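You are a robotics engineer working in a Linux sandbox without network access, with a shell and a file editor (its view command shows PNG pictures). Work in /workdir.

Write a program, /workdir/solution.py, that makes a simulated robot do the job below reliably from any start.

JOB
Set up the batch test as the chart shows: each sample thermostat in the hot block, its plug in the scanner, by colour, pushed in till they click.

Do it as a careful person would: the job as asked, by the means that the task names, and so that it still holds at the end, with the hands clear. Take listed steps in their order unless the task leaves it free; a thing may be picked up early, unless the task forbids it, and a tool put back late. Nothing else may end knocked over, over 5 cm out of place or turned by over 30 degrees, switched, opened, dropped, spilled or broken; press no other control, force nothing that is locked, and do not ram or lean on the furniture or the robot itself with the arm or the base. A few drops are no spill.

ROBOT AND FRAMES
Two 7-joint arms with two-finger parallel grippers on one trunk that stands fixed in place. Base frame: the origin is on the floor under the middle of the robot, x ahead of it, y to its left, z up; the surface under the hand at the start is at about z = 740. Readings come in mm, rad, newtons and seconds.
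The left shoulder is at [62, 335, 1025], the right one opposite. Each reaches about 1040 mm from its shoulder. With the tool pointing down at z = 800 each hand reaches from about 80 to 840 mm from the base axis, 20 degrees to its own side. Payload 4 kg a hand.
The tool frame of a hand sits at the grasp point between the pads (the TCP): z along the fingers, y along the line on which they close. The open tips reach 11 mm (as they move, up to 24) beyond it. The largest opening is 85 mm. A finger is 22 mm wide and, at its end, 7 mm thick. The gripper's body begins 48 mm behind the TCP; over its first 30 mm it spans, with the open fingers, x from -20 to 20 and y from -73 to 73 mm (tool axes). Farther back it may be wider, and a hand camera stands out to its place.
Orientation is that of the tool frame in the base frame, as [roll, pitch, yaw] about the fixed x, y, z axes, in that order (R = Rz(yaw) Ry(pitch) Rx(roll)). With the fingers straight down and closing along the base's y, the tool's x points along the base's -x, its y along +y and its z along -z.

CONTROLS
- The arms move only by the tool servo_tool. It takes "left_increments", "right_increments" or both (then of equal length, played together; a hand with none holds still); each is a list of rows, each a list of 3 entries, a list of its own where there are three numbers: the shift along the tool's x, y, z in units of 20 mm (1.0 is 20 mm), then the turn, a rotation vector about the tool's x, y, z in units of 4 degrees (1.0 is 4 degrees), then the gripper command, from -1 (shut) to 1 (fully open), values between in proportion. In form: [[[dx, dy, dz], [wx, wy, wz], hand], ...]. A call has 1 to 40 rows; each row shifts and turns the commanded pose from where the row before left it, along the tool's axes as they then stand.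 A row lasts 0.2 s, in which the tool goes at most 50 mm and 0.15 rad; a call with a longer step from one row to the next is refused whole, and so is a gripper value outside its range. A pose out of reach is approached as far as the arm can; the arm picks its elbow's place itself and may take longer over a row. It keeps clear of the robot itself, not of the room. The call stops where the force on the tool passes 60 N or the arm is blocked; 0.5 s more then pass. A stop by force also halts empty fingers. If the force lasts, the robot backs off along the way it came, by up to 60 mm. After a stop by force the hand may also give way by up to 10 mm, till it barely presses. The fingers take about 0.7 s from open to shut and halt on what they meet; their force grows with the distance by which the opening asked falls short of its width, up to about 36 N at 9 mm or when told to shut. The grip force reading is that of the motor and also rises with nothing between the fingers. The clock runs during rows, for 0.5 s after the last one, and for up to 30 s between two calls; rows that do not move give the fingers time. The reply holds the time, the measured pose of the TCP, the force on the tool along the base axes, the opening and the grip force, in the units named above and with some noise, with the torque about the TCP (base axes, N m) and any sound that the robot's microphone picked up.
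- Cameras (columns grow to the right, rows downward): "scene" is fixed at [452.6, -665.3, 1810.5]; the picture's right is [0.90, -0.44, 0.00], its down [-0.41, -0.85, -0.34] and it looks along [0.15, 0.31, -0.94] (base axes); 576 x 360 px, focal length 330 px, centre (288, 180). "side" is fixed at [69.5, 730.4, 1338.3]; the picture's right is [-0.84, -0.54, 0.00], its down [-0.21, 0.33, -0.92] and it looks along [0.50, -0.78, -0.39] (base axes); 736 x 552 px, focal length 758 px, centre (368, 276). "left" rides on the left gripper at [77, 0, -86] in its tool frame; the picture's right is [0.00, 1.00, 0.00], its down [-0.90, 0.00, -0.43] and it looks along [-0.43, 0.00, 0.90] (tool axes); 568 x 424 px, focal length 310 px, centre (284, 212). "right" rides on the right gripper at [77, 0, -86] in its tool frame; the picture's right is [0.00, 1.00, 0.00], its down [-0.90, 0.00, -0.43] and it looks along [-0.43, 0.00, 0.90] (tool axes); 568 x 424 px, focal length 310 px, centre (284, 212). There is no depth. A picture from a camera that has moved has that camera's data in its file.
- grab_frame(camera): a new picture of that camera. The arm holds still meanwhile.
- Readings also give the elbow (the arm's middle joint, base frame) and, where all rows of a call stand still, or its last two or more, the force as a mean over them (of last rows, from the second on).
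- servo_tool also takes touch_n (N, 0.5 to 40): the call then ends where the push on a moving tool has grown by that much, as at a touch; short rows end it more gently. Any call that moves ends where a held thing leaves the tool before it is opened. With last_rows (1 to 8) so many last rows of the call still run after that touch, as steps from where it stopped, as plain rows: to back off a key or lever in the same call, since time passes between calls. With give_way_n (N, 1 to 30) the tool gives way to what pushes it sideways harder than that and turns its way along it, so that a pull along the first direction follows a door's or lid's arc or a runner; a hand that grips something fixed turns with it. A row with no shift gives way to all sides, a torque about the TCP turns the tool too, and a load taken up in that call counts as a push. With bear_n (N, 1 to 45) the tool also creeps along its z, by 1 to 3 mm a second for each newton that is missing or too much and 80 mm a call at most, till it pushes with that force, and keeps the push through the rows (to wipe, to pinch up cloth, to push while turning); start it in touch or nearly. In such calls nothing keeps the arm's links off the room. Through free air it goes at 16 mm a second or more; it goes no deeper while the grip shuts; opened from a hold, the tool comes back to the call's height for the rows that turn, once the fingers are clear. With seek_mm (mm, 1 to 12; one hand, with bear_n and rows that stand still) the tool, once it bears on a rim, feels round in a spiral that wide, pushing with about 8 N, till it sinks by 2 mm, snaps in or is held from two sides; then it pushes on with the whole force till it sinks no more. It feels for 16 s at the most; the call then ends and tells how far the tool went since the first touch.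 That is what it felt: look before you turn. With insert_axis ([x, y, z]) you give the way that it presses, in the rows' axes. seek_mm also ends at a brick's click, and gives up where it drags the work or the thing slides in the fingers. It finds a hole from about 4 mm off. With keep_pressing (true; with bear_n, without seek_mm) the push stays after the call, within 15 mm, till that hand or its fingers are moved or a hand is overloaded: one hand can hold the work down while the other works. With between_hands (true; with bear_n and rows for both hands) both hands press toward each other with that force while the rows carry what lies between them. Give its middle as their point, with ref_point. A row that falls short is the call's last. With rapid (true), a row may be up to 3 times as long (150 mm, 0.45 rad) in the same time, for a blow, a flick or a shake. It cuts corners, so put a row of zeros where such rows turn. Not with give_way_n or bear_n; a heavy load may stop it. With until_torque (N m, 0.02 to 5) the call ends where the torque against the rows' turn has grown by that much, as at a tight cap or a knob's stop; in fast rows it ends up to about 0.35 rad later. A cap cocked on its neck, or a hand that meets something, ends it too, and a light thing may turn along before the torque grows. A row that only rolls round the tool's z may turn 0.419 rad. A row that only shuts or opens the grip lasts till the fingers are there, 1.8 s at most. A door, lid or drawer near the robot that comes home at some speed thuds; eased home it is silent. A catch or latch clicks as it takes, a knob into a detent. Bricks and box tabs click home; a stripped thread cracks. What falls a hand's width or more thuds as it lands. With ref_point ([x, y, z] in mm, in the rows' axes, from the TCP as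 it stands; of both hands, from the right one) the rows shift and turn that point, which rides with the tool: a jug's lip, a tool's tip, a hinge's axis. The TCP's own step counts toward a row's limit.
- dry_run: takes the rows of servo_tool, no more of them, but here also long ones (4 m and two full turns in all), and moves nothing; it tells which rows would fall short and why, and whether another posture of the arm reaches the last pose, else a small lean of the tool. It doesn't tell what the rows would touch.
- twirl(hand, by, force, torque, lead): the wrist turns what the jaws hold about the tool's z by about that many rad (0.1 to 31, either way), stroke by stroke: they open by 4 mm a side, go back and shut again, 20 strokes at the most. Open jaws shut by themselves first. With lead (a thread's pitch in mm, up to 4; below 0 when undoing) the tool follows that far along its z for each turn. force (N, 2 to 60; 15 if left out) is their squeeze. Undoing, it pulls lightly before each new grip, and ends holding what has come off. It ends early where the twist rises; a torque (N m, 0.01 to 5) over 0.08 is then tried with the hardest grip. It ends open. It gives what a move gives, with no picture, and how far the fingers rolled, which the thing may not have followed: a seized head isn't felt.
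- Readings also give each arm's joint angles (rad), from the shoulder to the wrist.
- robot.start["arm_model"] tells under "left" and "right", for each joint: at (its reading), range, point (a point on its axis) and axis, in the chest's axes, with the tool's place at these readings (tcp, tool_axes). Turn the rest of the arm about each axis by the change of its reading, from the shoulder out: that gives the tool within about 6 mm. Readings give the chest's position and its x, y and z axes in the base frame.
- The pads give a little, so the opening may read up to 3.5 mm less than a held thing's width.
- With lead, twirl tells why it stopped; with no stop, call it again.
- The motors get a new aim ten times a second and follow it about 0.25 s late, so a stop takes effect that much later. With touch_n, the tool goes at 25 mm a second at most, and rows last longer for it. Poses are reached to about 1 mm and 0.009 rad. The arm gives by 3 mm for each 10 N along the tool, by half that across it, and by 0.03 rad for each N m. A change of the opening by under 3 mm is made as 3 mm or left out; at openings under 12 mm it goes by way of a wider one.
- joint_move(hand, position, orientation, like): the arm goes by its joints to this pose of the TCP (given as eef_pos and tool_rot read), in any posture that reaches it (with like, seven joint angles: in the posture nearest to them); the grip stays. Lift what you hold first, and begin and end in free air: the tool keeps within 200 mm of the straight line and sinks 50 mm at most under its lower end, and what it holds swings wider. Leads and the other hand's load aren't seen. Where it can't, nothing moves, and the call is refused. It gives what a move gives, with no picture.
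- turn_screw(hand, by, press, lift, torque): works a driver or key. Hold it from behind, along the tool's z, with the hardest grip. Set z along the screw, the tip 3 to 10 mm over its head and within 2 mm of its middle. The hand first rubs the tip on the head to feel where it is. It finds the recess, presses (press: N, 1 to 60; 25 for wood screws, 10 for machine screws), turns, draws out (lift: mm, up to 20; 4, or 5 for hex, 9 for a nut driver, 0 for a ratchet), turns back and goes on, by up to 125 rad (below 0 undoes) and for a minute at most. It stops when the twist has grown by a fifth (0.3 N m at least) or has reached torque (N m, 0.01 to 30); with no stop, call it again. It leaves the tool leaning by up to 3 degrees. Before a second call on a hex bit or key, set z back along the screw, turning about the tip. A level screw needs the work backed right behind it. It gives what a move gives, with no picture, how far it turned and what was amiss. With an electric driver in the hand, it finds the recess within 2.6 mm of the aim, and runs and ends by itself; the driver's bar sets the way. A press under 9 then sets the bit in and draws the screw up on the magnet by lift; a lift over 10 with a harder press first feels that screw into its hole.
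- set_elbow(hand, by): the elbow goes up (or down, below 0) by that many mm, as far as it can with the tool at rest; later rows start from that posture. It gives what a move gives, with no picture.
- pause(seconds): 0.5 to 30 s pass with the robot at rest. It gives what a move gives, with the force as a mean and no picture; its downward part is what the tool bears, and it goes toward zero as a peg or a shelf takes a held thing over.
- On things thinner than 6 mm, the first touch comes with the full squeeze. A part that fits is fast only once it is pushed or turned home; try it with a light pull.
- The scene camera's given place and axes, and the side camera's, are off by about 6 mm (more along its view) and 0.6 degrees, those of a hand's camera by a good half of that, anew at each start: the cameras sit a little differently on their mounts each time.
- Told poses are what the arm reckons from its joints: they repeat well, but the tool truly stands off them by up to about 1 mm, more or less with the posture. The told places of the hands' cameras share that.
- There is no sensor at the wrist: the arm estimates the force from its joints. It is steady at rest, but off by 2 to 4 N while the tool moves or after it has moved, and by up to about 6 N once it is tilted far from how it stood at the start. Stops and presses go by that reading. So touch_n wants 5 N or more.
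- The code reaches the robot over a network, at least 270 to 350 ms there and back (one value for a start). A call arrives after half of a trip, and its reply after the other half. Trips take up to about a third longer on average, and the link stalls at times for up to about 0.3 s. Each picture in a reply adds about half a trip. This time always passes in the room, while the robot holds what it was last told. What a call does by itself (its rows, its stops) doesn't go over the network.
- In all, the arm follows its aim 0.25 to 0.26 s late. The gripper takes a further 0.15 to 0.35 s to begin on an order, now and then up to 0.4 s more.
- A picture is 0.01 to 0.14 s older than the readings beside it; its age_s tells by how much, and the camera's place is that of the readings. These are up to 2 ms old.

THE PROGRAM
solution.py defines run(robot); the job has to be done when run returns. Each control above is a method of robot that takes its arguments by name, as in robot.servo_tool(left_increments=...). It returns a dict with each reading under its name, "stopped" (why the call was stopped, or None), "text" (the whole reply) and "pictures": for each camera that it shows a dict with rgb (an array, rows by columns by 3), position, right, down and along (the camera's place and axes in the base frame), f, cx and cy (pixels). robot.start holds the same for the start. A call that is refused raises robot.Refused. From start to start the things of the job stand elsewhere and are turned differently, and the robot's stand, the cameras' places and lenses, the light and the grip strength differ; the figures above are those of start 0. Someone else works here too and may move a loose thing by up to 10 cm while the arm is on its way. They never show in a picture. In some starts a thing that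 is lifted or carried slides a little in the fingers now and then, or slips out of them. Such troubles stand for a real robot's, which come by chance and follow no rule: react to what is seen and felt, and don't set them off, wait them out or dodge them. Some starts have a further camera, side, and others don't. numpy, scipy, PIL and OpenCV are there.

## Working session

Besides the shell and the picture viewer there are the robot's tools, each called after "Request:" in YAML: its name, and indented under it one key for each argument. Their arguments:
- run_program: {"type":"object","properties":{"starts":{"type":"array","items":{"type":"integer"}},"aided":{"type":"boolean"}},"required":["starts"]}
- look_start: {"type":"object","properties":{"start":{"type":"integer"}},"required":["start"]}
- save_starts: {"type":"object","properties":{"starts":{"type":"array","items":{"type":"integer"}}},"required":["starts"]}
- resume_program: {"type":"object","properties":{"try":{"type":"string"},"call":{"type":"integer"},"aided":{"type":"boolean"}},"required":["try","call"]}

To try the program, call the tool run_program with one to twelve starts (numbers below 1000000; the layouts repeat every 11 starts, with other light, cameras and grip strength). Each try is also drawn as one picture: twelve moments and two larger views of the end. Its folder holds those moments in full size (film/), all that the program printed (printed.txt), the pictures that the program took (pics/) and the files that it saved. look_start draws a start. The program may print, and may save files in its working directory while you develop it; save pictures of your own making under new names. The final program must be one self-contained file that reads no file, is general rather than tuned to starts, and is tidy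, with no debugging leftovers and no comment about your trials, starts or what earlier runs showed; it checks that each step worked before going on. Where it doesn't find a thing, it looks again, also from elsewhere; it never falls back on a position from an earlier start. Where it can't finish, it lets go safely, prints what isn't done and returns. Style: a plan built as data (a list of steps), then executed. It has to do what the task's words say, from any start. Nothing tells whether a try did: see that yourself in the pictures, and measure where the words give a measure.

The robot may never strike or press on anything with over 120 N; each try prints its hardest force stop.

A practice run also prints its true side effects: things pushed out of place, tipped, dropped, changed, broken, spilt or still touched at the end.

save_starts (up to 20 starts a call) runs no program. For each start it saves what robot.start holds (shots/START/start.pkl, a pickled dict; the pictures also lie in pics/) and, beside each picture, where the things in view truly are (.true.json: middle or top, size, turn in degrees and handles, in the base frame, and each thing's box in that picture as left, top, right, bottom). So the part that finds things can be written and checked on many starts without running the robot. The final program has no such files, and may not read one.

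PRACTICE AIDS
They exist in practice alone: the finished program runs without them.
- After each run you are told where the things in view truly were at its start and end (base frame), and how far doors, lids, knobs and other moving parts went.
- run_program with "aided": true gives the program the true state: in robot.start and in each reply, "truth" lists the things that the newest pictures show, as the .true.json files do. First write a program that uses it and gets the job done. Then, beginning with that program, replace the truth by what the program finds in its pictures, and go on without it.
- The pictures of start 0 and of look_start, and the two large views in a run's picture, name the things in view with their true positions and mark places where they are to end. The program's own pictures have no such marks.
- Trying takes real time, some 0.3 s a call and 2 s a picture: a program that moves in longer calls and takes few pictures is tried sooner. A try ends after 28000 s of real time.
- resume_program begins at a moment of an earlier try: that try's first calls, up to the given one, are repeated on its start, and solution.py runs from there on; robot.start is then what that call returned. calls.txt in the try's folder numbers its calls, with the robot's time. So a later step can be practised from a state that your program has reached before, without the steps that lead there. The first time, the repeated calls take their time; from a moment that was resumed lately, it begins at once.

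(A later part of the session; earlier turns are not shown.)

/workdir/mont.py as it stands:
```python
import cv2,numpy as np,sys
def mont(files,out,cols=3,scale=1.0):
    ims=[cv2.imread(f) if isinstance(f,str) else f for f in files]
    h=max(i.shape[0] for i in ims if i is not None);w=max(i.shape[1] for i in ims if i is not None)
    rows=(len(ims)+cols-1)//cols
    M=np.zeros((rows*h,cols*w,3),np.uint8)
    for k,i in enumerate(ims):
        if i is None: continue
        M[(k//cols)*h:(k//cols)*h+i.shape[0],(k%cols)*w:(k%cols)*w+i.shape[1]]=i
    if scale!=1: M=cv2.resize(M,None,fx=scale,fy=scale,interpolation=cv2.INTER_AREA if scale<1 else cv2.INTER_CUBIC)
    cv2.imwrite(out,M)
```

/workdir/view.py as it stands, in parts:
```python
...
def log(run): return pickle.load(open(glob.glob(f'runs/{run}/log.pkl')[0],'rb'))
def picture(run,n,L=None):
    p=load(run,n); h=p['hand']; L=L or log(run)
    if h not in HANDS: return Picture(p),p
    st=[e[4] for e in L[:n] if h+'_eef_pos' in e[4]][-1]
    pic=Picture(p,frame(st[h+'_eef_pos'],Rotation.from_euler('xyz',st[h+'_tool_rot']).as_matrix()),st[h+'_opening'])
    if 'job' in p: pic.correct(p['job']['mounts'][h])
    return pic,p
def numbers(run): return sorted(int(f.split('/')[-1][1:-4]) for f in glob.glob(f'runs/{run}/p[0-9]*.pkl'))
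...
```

Request:
run_program:
  starts: [88,89,90,91,92,93,94,95,96,97,98]

```text
start 88: the program ran to its end; ended at 873 s after 452 calls; force stops 0; side effects: none; picture: runs/041_start88/film.png
truly, at the start (base frame, mm): red test lead middle [530.0, 29.0, 741.0]; red sample thermostat middle [646.0, 3.0, 745.0], turned -113.0 degrees; red test plug middle [627.0, -36.0, 745.0], turned -113.0 degrees; orange test lead middle [686.0, -289.0, 742.0]; orange sample thermostat middle [691.0, -63.0, 745.0], turned -1.0 degrees; orange test plug middle [679.0, -515.0, 745.0], turned 178.0 degrees; yellow test lead middle [705.0, -2.0, 742.0]; yellow sample thermostat middle [819.0, 13.0, 745.0], turned -93.0 degrees; yellow test plug middle [815.0, -30.0, 745.0], turned -93.0 degrees; green test lead middle [597.0, -808.0, 742.0]; green sample thermostat middle [674.0, -718.0, 745.0], turned -51.0 degrees; green test plug middle [700.0, -754.0, 745.0], turned -52.0 degrees; blue test lead middle [584.0, -337.0, 742.0]; blue sample thermostat middle [569.0, -111.0, 745.0], turned 4.0 degrees; blue test plug middle [599.0, -562.0, 745.0], turned -176.0 degrees; white test lead middle [564.0, -648.0, 742.0]
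truly, at the end (base frame, mm): red test lead middle [661.0, -240.0, 762.0]; red sample thermostat middle [720.0, -90.0, 785.0], turned -90.0 degrees; red test plug middle [718.0, -380.0, 785.0], turned -90.0 degrees; orange test lead middle [672.0, -276.0, 752.0]; orange sample thermostat middle [720.0, -132.0, 785.0], turned -90.0 degrees; orange test plug middle [718.0, -418.0, 785.0], turned -90.0 degrees; yellow test lead middle [667.0, -321.0, 766.0]; yellow sample thermostat middle [720.0, -174.0, 785.0], turned -90.0 degrees; yellow test plug middle [718.0, -456.0, 785.0], turned -90.0 degrees; green test lead middle [656.0, -381.0, 763.0]; green sample thermostat middle [720.0, -216.0, 785.0], turned -90.0 degrees; green test plug middle [717.0, -494.0, 784.0], turned -8.0 degrees; blue test lead middle [636.0, -379.0, 752.0]; blue sample thermostat middle [720.0, -258.0, 785.0], turned -90.0 degrees; blue test plug middle [718.0, -532.0, 785.0], turned -90.0 degrees; white test lead middle [646.0, -437.0, 755.0]
All twelve ends are plugged in.

start 89: the program ran to its end; ended at 948 s after 465 calls; force stops 0; side effects: none; picture: runs/041_start89/film.png
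truly, at the start (base frame, mm): red test lead middle [515.0, 223.0, 740.0]; red sample thermostat middle [633.0, 240.0, 745.0], turned -92.0 degrees; red test plug middle [629.0, 197.0, 745.0], turned -92.0 degrees; orange test lead middle [688.0, -82.0, 742.0]; orange sample thermostat middle [681.0, 144.0, 745.0], turned 2.0 degrees; orange test plug middle [694.0, -307.0, 745.0], turned -178.0 degrees; yellow test lead middle [559.0, 350.0, 742.0]; yellow sample thermostat middle [673.0, 361.0, 745.0], turned -95.0 degrees; yellow test plug middle [667.0, 317.0, 745.0], turned -95.0 degrees; green test lead middle [646.0, -565.0, 742.0]; green sample thermostat middle [723.0, -475.0, 745.0], turned -51.0 degrees; green test plug middle [749.0, -510.0, 745.0], turned -51.0 degrees; blue test lead middle [591.0, -74.0, 742.0]; blue sample thermostat middle [625.0, 150.0, 745.0], turned -9.0 degrees; blue test plug middle [556.0, -297.0, 745.0], turned 171.0 degrees; white test lead middle [665.0, -428.0, 742.0]
truly, at the end (base frame, mm): red test lead middle [645.0, 16.0, 757.0]; red sample thermostat middle [720.0, 160.0, 785.0], turned -91.0 degrees; red test plug middle [718.0, -130.0, 785.0], turned -90.0 degrees; orange test lead middle [668.0, -33.0, 754.0]; orange sample thermostat middle [720.0, 118.0, 785.0], turned -91.0 degrees; orange test plug middle [717.0, -168.0, 786.0], turned -90.0 degrees; yellow test lead middle [660.0, -67.0, 764.0]; yellow sample thermostat middle [720.0, 76.0, 785.0], turned -90.0 degrees; yellow test plug middle [718.0, -206.0, 785.0], turned -90.0 degrees; green test lead middle [663.0, -102.0, 762.0]; green sample thermostat middle [720.0, 34.0, 785.0], turned -90.0 degrees; green test plug middle [717.0, -244.0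, 785.0], turned -90.0 degrees; blue test lead middle [637.0, -125.0, 753.0]; blue sample thermostat middle [720.0, -8.0, 785.0], turned -90.0 degrees; blue test plug middle [718.0, -282.0, 785.0], turned -90.0 degrees; white test lead middle [662.0, -184.0, 761.0]
All twelve ends are plugged in.

start 90: the program ran to its end; ended at 751 s after 414 calls; force stops 0; side effects: none; picture: runs/041_start90/film.png
truly, at the start (base frame, mm): red test lead middle [589.0, -193.0, 742.0]; red sample thermostat middle [686.0, -262.0, 745.0], turned -136.0 degrees; red test plug middle [652.0, -291.0, 745.0], turned -136.0 degrees; orange test lead middle [402.0, -517.0, 742.0]; orange sample thermostat middle [582.0, -381.0, 745.0], turned -53.0 degrees; orange test plug middle [221.0, -653.0, 745.0], turned 127.0 degrees; yellow test lead middle [700.0, -199.0, 742.0]; yellow sample thermostat middle [762.0, -285.0, 745.0], turned -139.0 degrees; yellow test plug middle [727.0, -312.0, 745.0], turned -139.0 degrees; green test lead middle [47.0, -772.0, 742.0]; green sample thermostat middle [166.0, -774.0, 745.0], turned -101.0 degrees; green test plug middle [155.0, -816.0, 745.0], turned -102.0 degrees; blue test lead middle [387.0, -401.0, 742.0]; blue sample thermostat middle [520.0, -218.0, 745.0], turned -36.0 degrees; blue test plug middle [254.0, -583.0, 745.0], turned 144.0 degrees; white test lead middle [247.0, -796.0, 742.0]
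truly, at the end (base frame, mm): red test lead middle [519.0, -429.0, 765.0]; red sample thermostat middle [658.0, -361.0, 785.0], turned -135.0 degrees; red test plug middle [451.0, -564.0, 785.0], turned -135.0 degrees; orange test lead middle [489.0, -471.0, 754.0]; orange sample thermostat middle [628.0, -390.0, 785.0], turned -135.0 degrees; orange test plug middle [424.0, -591.0, 785.0], turned -135.0 degrees; yellow test lead middle [467.0, -491.0, 765.0]; yellow sample thermostat middle [598.0, -420.0, 785.0], turned -135.0 degrees; yellow test plug middle [397.0, -618.0, 785.0], turned -135.0 degrees; green test lead middle [436.0, -509.0, 768.0]; green sample thermostat middle [569.0, -450.0, 785.0], turned -135.0 degrees; green test plug middle [370.0, -645.0, 785.0], turned -135.0 degrees; blue test lead middle [396.0, -504.0, 752.0]; blue sample thermostat middle [539.0, -479.0, 785.0], turned -135.0 degrees; blue test plug middle [343.0, -672.0, 785.0], turned -135.0 degrees; white test lead middle [381.0, -571.0, 763.0]
All twelve ends are plugged in.

start 91: the program ran to its end; ended at 1002 s after 497 calls; force stops 0; side effects: none; picture: runs/041_start91/film.png
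truly, at the start (base frame, mm): red test lead middle [802.0, -247.0, 742.0]; red sample thermostat middle [892.0, -329.0, 745.0], turned -153.0 degrees; red test plug middle [852.0, -347.0, 745.0], turned -153.0 degrees; orange test lead middle [491.0, -441.0, 742.0]; orange sample thermostat middle [648.0, -279.0, 745.0], turned -44.0 degrees; orange test plug middle [333.0, -603.0, 745.0], turned 136.0 degrees; yellow test lead middle [765.0, -139.0, 742.0]; yellow sample thermostat middle [843.0, -223.0, 745.0], turned -148.0 degrees; yellow test plug middle [805.0, -245.0, 745.0], turned -148.0 degrees; green test lead middle [208.0, -795.0, 742.0]; green sample thermostat middle [321.0, -832.0, 745.0], turned -118.0 degrees; green test plug middle [298.0, -869.0, 745.0], turned -118.0 degrees; blue test lead middle [435.0, -386.0, 742.0]; blue sample thermostat middle [610.0, -242.0, 745.0], turned -50.0 degrees; blue test plug middle [261.0, -529.0, 745.0], turned 129.0 degrees; white test lead middle [287.0, -652.0, 742.0]
truly, at the end (base frame, mm): red test lead middle [605.0, -354.0, 778.0]; red sample thermostat middle [727.0, -290.0, 785.0], turned -133.0 degrees; red test plug middle [522.0, -493.0, 785.0], turned -135.0 degrees; orange test lead middle [555.0, -396.0, 754.0]; orange sample thermostat middle [699.0, -319.0, 785.0], turned -135.0 degrees; orange test plug middle [495.0, -520.0, 785.0], turned -135.0 degrees; yellow test lead middle [519.0, -398.0, 757.0]; yellow sample thermostat middle [669.0, -349.0, 785.0], turned -137.0 degrees; yellow test plug middle [468.0, -547.0, 785.0], turned -135.0 degrees; green test lead middle [499.0, -432.0, 763.0]; green sample thermostat middle [639.0, -379.0, 785.0], turned -135.0 degrees; green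 test plug middle [441.0, -574.0, 785.0], turned -135.0 degrees; blue test lead middle [456.0, -434.0, 752.0]; blue sample thermostat middle [610.0, -409.0, 785.0], turned -135.0 degrees; blue test plug middle [414.0, -601.0, 785.0], turned -135.0 degrees; white test lead middle [455.0, -500.0, 763.0]
All twelve ends are plugged in.

start 92: the program ran to its end; ended at 1205 s after 588 calls; force stops 0; side effects: none; picture: runs/041_start92/film.png
truly, at the start (base frame, mm): red test lead middle [732.0, 305.0, 742.0]; red sample thermostat middle [830.0, 346.0, 745.0], turned -58.0 degrees; red test plug middle [852.0, 308.0, 745.0], turned -58.0 degrees; orange test lead middle [645.0, 6.0, 742.0]; orange sample thermostat middle [634.0, 228.0, 745.0], turned 0.0 degrees; orange test plug middle [660.0, -217.0, 745.0], turned -177.0 degrees; yellow test lead middle [624.0, 479.0, 742.0]; yellow sample thermostat middle [739.0, 477.0, 745.0], turned -102.0 degrees; yellow test plug middle [728.0, 435.0, 745.0], turned -102.0 degrees; green test lead middle [595.0, -422.0, 742.0]; green sample thermostat middle [706.0, -382.0, 745.0], turned -81.0 degrees; green test plug middle [711.0, -425.0, 745.0], turned -81.0 degrees; blue test lead middle [639.0, 7.0, 742.0]; blue sample thermostat middle [684.0, 229.0, 745.0], turned -12.0 degrees; blue test plug middle [591.0, -213.0, 745.0], turned 168.0 degrees; white test lead middle [663.0, -303.0, 742.0]
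truly, at the end (base frame, mm): red test lead middle [672.0, 120.0, 765.0]; red sample thermostat middle [720.0, 260.0, 785.0], turned -90.0 degrees; red test plug middle [718.0, -30.0, 785.0], turned -90.0 degrees; orange test lead middle [668.0, 52.0, 756.0]; orange sample thermostat middle [720.0, 217.0, 785.0], turned -90.0 degrees; orange test plug middle [718.0, -68.0, 785.0], turned -90.0 degrees; yellow test lead middle [663.0, 34.0, 763.0]; yellow sample thermostat middle [720.0, 175.0, 785.0], turned -90.0 degrees; yellow test plug middle [718.0, -106.0, 785.0], turned -90.0 degrees; green test lead middle [665.0, 0.0, 758.0]; green sample thermostat middle [720.0, 134.0, 785.0], turned -90.0 degrees; green test plug middle [718.0, -144.0, 785.0], turned -90.0 degrees; blue test lead middle [662.0, -15.0, 753.0]; blue sample thermostat middle [720.0, 92.0, 785.0], turned -90.0 degrees; blue test plug middle [718.0, -182.0, 785.0], turned -90.0 degrees; white test lead middle [702.0, -61.0, 802.0]
plug_in blue thermostat: it turned away in the fingers
All twelve ends are plugged in.

start 93: the program ran to its end; ended at 874 s after 445 calls; force stops 0; side effects: none; picture: runs/041_start93/film.png
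truly, at the start (base frame, mm): red test lead middle [539.0, -195.0, 740.0]; red sample thermostat middle [643.0, -251.0, 746.0], turned -129.0 degrees; red test plug middle [615.0, -284.0, 745.0], turned -129.0 degrees; orange test lead middle [403.0, -466.0, 742.0]; orange sample thermostat middle [560.0, -304.0, 745.0], turned -44.0 degrees; orange test plug middle [246.0, -629.0, 745.0], turned 136.0 degrees; yellow test lead middle [723.0, -300.0, 742.0]; yellow sample thermostat middle [828.0, -347.0, 745.0], turned -125.0 degrees; yellow test plug middle [801.0, -382.0, 745.0], turned -125.0 degrees; green test lead middle [229.0, -821.0, 742.0]; green sample thermostat middle [318.0, -899.0, 745.0], turned -142.0 degrees; green test plug middle [282.0, -924.0, 745.0], turned -142.0 degrees; blue test lead middle [360.0, -446.0, 742.0]; blue sample thermostat middle [507.0, -273.0, 745.0], turned -40.0 degrees; blue test plug middle [214.0, -618.0, 745.0], turned 140.0 degrees; white test lead middle [185.0, -646.0, 742.0]
truly, at the end (base frame, mm): red test lead middle [498.0, -409.0, 758.0]; red sample thermostat middle [658.0, -360.0, 785.0], turned -135.0 degrees; red test plug middle [451.0, -564.0, 785.0], turned -135.0 degrees; orange test lead middle [462.0, -457.0, 754.0]; orange sample thermostat middle [628.0, -390.0, 785.0], turned -135.0 degrees; orange test plug middle [424.0, -591.0, 785.0], turned -135.0 degrees; yellow test lead middle [455.0, -479.0, 768.0]; yellow sample thermostat middle [598.0, -420.0, 785.0], turned -135.0 degrees; yellow test plug middle [397.0, -618.0, 785.0], turned -135.0 degrees; green test lead middle [425.0, -508.0, 768.0]; green sample thermostat middle [569.0, -450.0, 785.0], turned -135.0 degrees; green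 test plug middle [370.0, -645.0, 785.0], turned -135.0 degrees; blue test lead middle [385.0, -505.0, 753.0]; blue sample thermostat middle [539.0, -479.0, 785.0], turned -135.0 degrees; blue test plug middle [343.0, -671.0, 785.0], turned -135.0 degrees; white test lead middle [354.0, -556.0, 761.0]
All twelve ends are plugged in.

start 94: the program ran to its end; ended at 891 s after 445 calls; force stops 0; side effects: none; picture: runs/041_start94/film.png
truly, at the start (base frame, mm): red test lead middle [714.0, 287.0, 742.0]; red sample thermostat middle [808.0, 359.0, 745.0], turned -64.0 degrees; red test plug middle [826.0, 319.0, 745.0], turned -64.0 degrees; orange test lead middle [627.0, -80.0, 742.0]; orange sample thermostat middle [618.0, 146.0, 745.0], turned 2.0 degrees; orange test plug middle [636.0, -305.0, 745.0], turned -178.0 degrees; yellow test lead middle [642.0, 267.0, 742.0]; yellow sample thermostat middle [725.0, 347.0, 745.0], turned -57.0 degrees; yellow test plug middle [747.0, 309.0, 745.0], turned -57.0 degrees; green test lead middle [672.0, -429.0, 742.0]; green sample thermostat middle [787.0, -408.0, 745.0], turned -125.0 degrees; green test plug middle [760.0, -443.0, 745.0], turned -125.0 degrees; blue test lead middle [556.0, -74.0, 742.0]; blue sample thermostat middle [569.0, 152.0, 745.0], turned -3.0 degrees; blue test plug middle [544.0, -299.0, 745.0], turned 177.0 degrees; white test lead middle [624.0, -359.0, 742.0]
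truly, at the end (base frame, mm): red test lead middle [671.0, 65.0, 766.0]; red sample thermostat middle [720.0, 210.0, 785.0], turned -90.0 degrees; red test plug middle [718.0, -80.0, 785.0], turned -90.0 degrees; orange test lead middle [673.0, 12.0, 754.0]; orange sample thermostat middle [720.0, 168.0, 785.0], turned -90.0 degrees; orange test plug middle [718.0, -118.0, 785.0], turned -90.0 degrees; yellow test lead middle [673.0, -19.0, 760.0]; yellow sample thermostat middle [720.0, 125.0, 785.0], turned -90.0 degrees; yellow test plug middle [718.0, -156.0, 785.0], turned -90.0 degrees; green test lead middle [659.0, -56.0, 763.0]; green sample thermostat middle [720.0, 84.0, 785.0], turned -91.0 degrees; green test plug middle [718.0, -194.0, 785.0], turned -90.0 degrees; blue test lead middle [628.0, -87.0, 753.0]; blue sample thermostat middle [720.0, 42.0, 785.0], turned -90.0 degrees; blue test plug middle [718.0, -232.0, 785.0], turned -90.0 degrees; white test lead middle [663.0, -132.0, 762.0]
plug_in red thermostat: the left arm cannot get there: it found no way there; nothing moved
INSPECT blue plug -1.5
All twelve ends are plugged in.

start 95: the program ran to its end; ended at 941 s after 485 calls; force stops 0; side effects: none; picture: runs/041_start95/film.png
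truly, at the start (base frame, mm): red test lead middle [583.0, 283.0, 749.0]; red sample thermostat middle [672.0, 303.0, 745.0], turned -76.0 degrees; red test plug middle [681.0, 260.0, 745.0], turned -76.0 degrees; orange test lead middle [609.0, -53.0, 742.0]; orange sample thermostat middle [611.0, 173.0, 745.0], turned 0.0 degrees; orange test plug middle [607.0, -278.0, 745.0], turned 179.0 degrees; yellow test lead middle [500.0, 254.0, 737.0]; yellow sample thermostat middle [608.0, 292.0, 745.0], turned -81.0 degrees; yellow test plug middle [612.0, 248.0, 745.0], turned -81.0 degrees; green test lead middle [769.0, -347.0, 742.0]; green sample thermostat middle [883.0, -378.0, 745.0], turned -116.0 degrees; green test plug middle [862.0, -416.0, 745.0], turned -116.0 degrees; blue test lead middle [540.0, -70.0, 742.0]; blue sample thermostat middle [555.0, 156.0, 745.0], turned -4.0 degrees; blue test plug middle [524.0, -295.0, 745.0], turned 176.0 degrees; white test lead middle [663.0, -459.0, 742.0]
truly, at the end (base frame, mm): red test lead middle [650.0, 69.0, 756.0]; red sample thermostat middle [720.0, 210.0, 785.0], turned -90.0 degrees; red test plug middle [718.0, -80.0, 785.0], turned -90.0 degrees; orange test lead middle [670.0, 22.0, 754.0]; orange sample thermostat middle [720.0, 168.0, 785.0], turned -90.0 degrees; orange test plug middle [718.0, -118.0, 785.0], turned -90.0 degrees; yellow test lead middle [664.0, -20.0, 759.0]; yellow sample thermostat middle [720.0, 125.0, 785.0], turned -90.0 degrees; yellow test plug middle [717.0, -156.0, 785.0], turned -90.0 degrees; green test lead middle [663.0, -60.0, 759.0]; green sample thermostat middle [720.0, 84.0, 785.0], turned -90.0 degrees; green test plug middle [718.0, -194.0,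 785.0], turned -90.0 degrees; blue test lead middle [635.0, -107.0, 755.0]; blue sample thermostat middle [720.0, 42.0, 785.0], turned -90.0 degrees; blue test plug middle [718.0, -232.0, 785.0], turned -90.0 degrees; white test lead middle [657.0, -133.0, 765.0]
All twelve ends are plugged in.

start 96: the program ran to its end; ended at 1096 s after 561 calls; force stops 0; side effects: none; picture: runs/041_start96/film.png
truly, at the start (base frame, mm): red test lead middle [741.0, -212.0, 742.0]; red sample thermostat middle [842.0, -258.0, 745.0], turned -110.0 degrees; red test plug middle [825.0, -298.0, 745.0], turned -110.0 degrees; orange test lead middle [484.0, -419.0, 742.0]; orange sample thermostat middle [652.0, -271.0, 745.0], turned -46.0 degrees; orange test plug middle [330.0, -584.0, 745.0], turned 132.0 degrees; yellow test lead middle [946.0, -138.0, 742.0]; yellow sample thermostat middle [982.0, -247.0, 745.0], turned -172.0 degrees; yellow test plug middle [939.0, -251.0, 745.0], turned -172.0 degrees; green test lead middle [160.0, -622.0, 742.0]; green sample thermostat middle [258.0, -689.0, 745.0], turned -135.0 degrees; green test plug middle [226.0, -718.0, 745.0], turned -135.0 degrees; blue test lead middle [533.0, -371.0, 742.0]; blue sample thermostat middle [659.0, -185.0, 745.0], turned -35.0 degrees; blue test plug middle [408.0, -557.0, 745.0], turned 146.0 degrees; white test lead middle [275.0, -582.0, 742.0]
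truly, at the end (base frame, mm): red test lead middle [570.0, -340.0, 757.0]; red sample thermostat middle [728.0, -290.0, 785.0], turned -135.0 degrees; red test plug middle [522.0, -493.0, 785.0], turned -135.0 degrees; orange test lead middle [537.0, -391.0, 756.0]; orange sample thermostat middle [699.0, -319.0, 785.0], turned -135.0 degrees; orange test plug middle [495.0, -520.0, 785.0], turned -135.0 degrees; yellow test lead middle [525.0, -405.0, 766.0]; yellow sample thermostat middle [669.0, -349.0, 785.0], turned -136.0 degrees; yellow test plug middle [468.0, -547.0, 785.0], turned -135.0 degrees; green test lead middle [505.0, -436.0, 772.0]; green sample thermostat middle [639.0, -379.0, 785.0], turned -135.0 degrees; green test plug middle [441.0, -574.0, 785.0], turned -135.0 degrees; blue test lead middle [483.0, -435.0, 754.0]; blue sample thermostat middle [610.0, -409.0, 785.0], turned -135.0 degrees; blue test plug middle [414.0, -601.0, 785.0], turned -135.0 degrees; white test lead middle [447.0, -494.0, 767.0]
All twelve ends are plugged in.

start 97: the program ran to its end; ended at 792 s after 424 calls; force stops 0; side effects: none; picture: runs/041_start97/film.png
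truly, at the start (base frame, mm): red test lead middle [665.0, 351.0, 742.0]; red sample thermostat middle [783.0, 366.0, 745.0], turned -93.0 degrees; red test plug middle [778.0, 322.0, 745.0], turned -93.0 degrees; orange test lead middle [653.0, 62.0, 742.0]; orange sample thermostat middle [654.0, 288.0, 745.0], turned 0.0 degrees; orange test plug middle [651.0, -164.0, 745.0], turned 180.0 degrees; yellow test lead middle [578.0, 397.0, 742.0]; yellow sample thermostat middle [659.0, 479.0, 745.0], turned -56.0 degrees; yellow test plug middle [682.0, 441.0, 745.0], turned -56.0 degrees; green test lead middle [536.0, -381.0, 742.0]; green sample thermostat middle [655.0, -382.0, 745.0], turned -100.0 degrees; green test plug middle [643.0, -425.0, 745.0], turned -99.0 degrees; blue test lead middle [578.0, 14.0, 742.0]; blue sample thermostat middle [573.0, 240.0, 745.0], turned 1.0 degrees; blue test plug middle [582.0, -211.0, 745.0], turned -179.0 degrees; white test lead middle [526.0, -338.0, 742.0]
truly, at the end (base frame, mm): red test lead middle [665.0, 113.0, 768.0]; red sample thermostat middle [720.0, 260.0, 785.0], turned -90.0 degrees; red test plug middle [718.0, -30.0, 785.0], turned -90.0 degrees; orange test lead middle [634.0, 67.0, 752.0]; orange sample thermostat middle [720.0, 218.0, 785.0], turned -90.0 degrees; orange test plug middle [718.0, -68.0, 785.0], turned -90.0 degrees; yellow test lead middle [659.0, 32.0, 765.0]; yellow sample thermostat middle [720.0, 176.0, 785.0], turned -90.0 degrees; yellow test plug middle [718.0, -106.0, 785.0], turned -90.0 degrees; green test lead middle [662.0, -3.0, 763.0]; green sample thermostat middle [720.0, 134.0, 785.0], turned -90.0 degrees; green test plug middle [718.0, -144.0, 785.0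], turned -90.0 degrees; blue test lead middle [635.0, -27.0, 754.0]; blue sample thermostat middle [720.0, 92.0, 785.0], turned -90.0 degrees; blue test plug middle [718.0, -182.0, 785.0], turned -90.0 degrees; white test lead middle [643.0, -91.0, 758.0]
All twelve ends are plugged in.

start 98: the program ran to its end; ended at 904 s after 445 calls; force stops 0; side effects: none; picture: runs/041_start98/film.png
truly, at the start (base frame, mm): red test lead middle [757.0, 309.0, 742.0]; red sample thermostat middle [875.0, 324.0, 745.0], turned -93.0 degrees; red test plug middle [870.0, 280.0, 745.0], turned -94.0 degrees; orange test lead middle [618.0, -9.0, 742.0]; orange sample thermostat middle [611.0, 217.0, 745.0], turned 2.0 degrees; orange test plug middle [626.0, -235.0, 745.0], turned -178.0 degrees; yellow test lead middle [605.0, 427.0, 742.0]; yellow sample thermostat middle [720.0, 425.0, 745.0], turned -102.0 degrees; yellow test plug middle [709.0, 383.0, 745.0], turned -102.0 degrees; green test lead middle [570.0, -379.0, 742.0]; green sample thermostat middle [679.0, -425.0, 745.0], turned -124.0 degrees; green test plug middle [653.0, -461.0, 745.0], turned -124.0 degrees; blue test lead middle [593.0, -85.0, 742.0]; blue sample thermostat middle [577.0, 141.0, 745.0], turned 4.0 degrees; blue test plug middle [609.0, -310.0, 745.0], turned -176.0 degrees; white test lead middle [666.0, -309.0, 742.0]
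truly, at the end (base frame, mm): red test lead middle [668.0, 66.0, 766.0]; red sample thermostat middle [720.0, 210.0, 785.0], turned -90.0 degrees; red test plug middle [718.0, -80.0, 785.0], turned -90.0 degrees; orange test lead middle [642.0, 12.0, 753.0]; orange sample thermostat middle [720.0, 168.0, 785.0], turned -90.0 degrees; orange test plug middle [718.0, -118.0, 785.0], turned -90.0 degrees; yellow test lead middle [662.0, -18.0, 763.0]; yellow sample thermostat middle [720.0, 125.0, 785.0], turned -90.0 degrees; yellow test plug middle [718.0, -156.0, 785.0], turned -90.0 degrees; green test lead middle [667.0, -52.0, 763.0]; green sample thermostat middle [720.0, 84.0, 785.0], turned -90.0 degrees; green test plug middle [718.0, -194.0, 785.0], turned -90.0 degrees; blue test lead middle [629.0, -83.0, 753.0]; blue sample thermostat middle [720.0, 42.0, 785.0], turned -90.0 degrees; blue test plug middle [717.0, -232.0, 785.0], turned -90.0 degrees; white test lead middle [666.0, -140.0, 765.0]
All twelve ends are plugged in.
```

```bash
cd /workdir; python pushstat2.py 041 -q | cut -c1-170; python - <<'E'
from view import *
from mont import mont
out=[]
for run in ('041_start92','041_start88','041_start91'):
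    L=log(run)
    for n in numbers(run)[-2:]:
        pic,p=picture(run,n,L); im=pic.rgb[...,::-1].astype(np.uint8).copy(); cv2.putText(im,f'{run} {n}',(5,15),0,.5,(0,0,255)); out.append(im)
mont(out[0::2]+out[1::2],'v/a.png',3)
E
```

```text
041_start88
   orat (22N r1 x0.2 C) d=-0.75
   grep (21N r1 x-1.8 C) d=-1.5 d=-1.25
041_start89
   orap (22N r2 x-0.7 C) d=-0.25
041_start90
   orat (22N r5 x3.6) d=-4.5 d=-4.5 b0.50 b0.50 (9N x0.6 C) d=-0.25
   whit (23N r1 x0.7 C) d=-1.0
041_start91
   blup (23N r2 x-0.2 C) d=-0.25
   whip (21N r2 x-0.1 C) d=0.75
041_start92
   blut (16N x-10.9) (14N x-10.1) (24N r3 x-3.9) d=-7.0 d=-7.25
041_start93
   yelp (24N r2 x-0.6 C) d=0.0
041_start94
   redt
   blup d=-1.25
041_start95
041_start96
   redt (23N r2 x3.7) d=-4.75 d=-5.0 b0.27 b0.27 (23N r2 x0.9 C) d=-0.5
041_start97
041_start98
```

View /workdir/v/a.png

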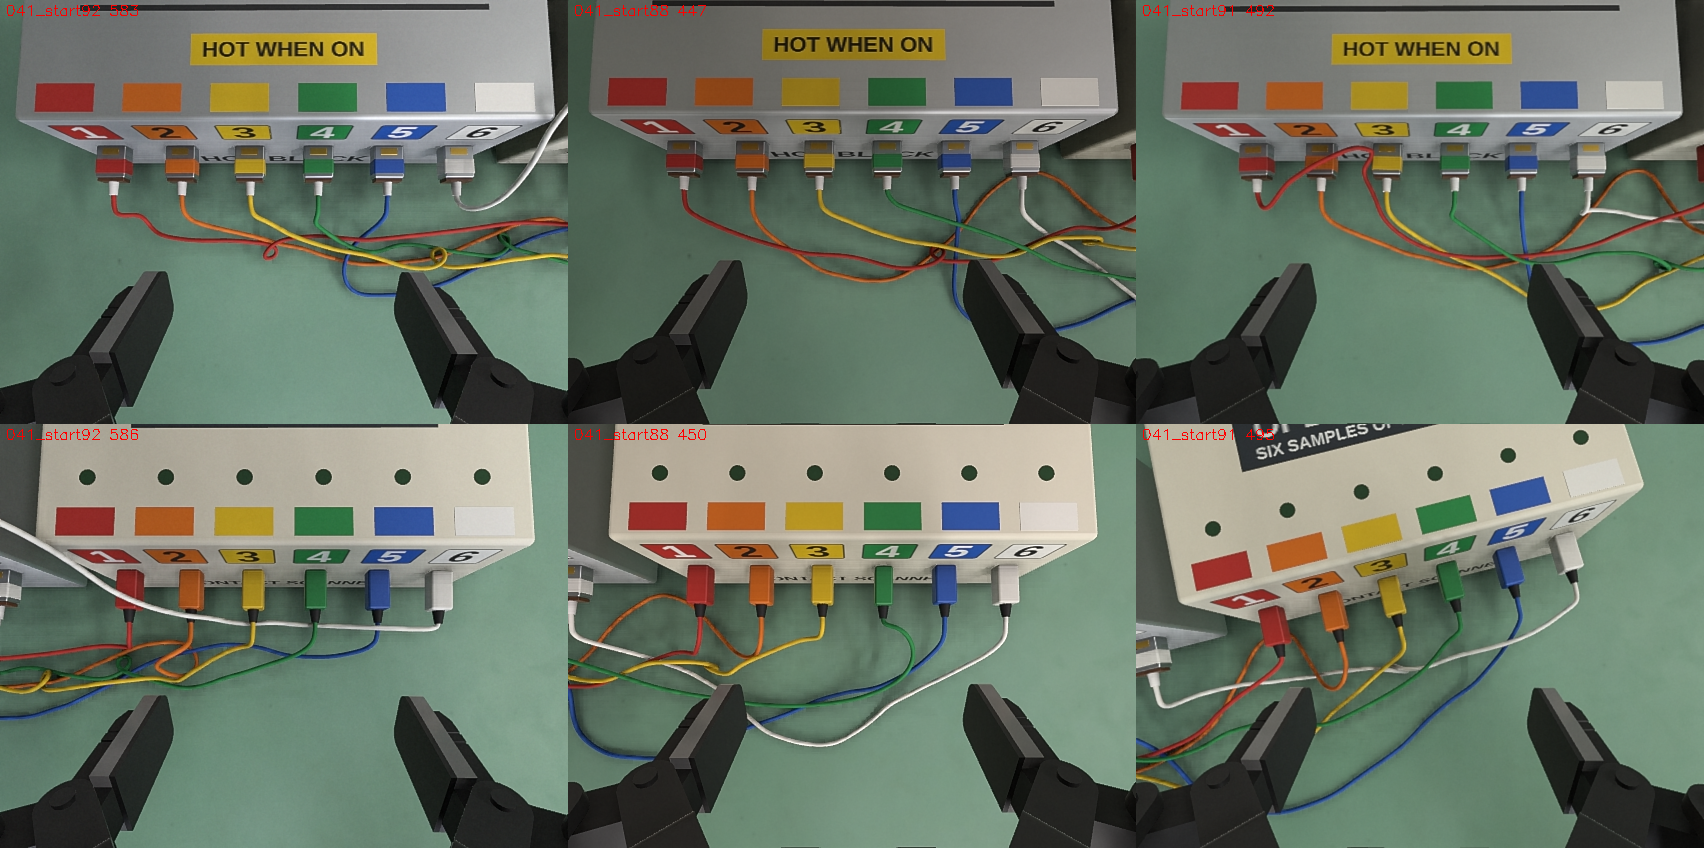

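```bash
cd /workdir && cat build.sh && ./build.sh final && wc -l solution.py && grep -n "# dev" solution.py; python -c "import solution; print('ok')"; python -m pyflakes solution.py 2>&1 | head; awk 'length>120' solution.py | wc -l
```

```text
#!/bin/sh
cd /workdir && cat src/p*.py > lib.py
if [ "$1" = final ]; then grep -v '# dev$' lib.py > solution.py; else cat lib.py dev_tail.py $1 > solution.py; fi
1987 solution.py
ok
python3.13: No module named pyflakes
0
```

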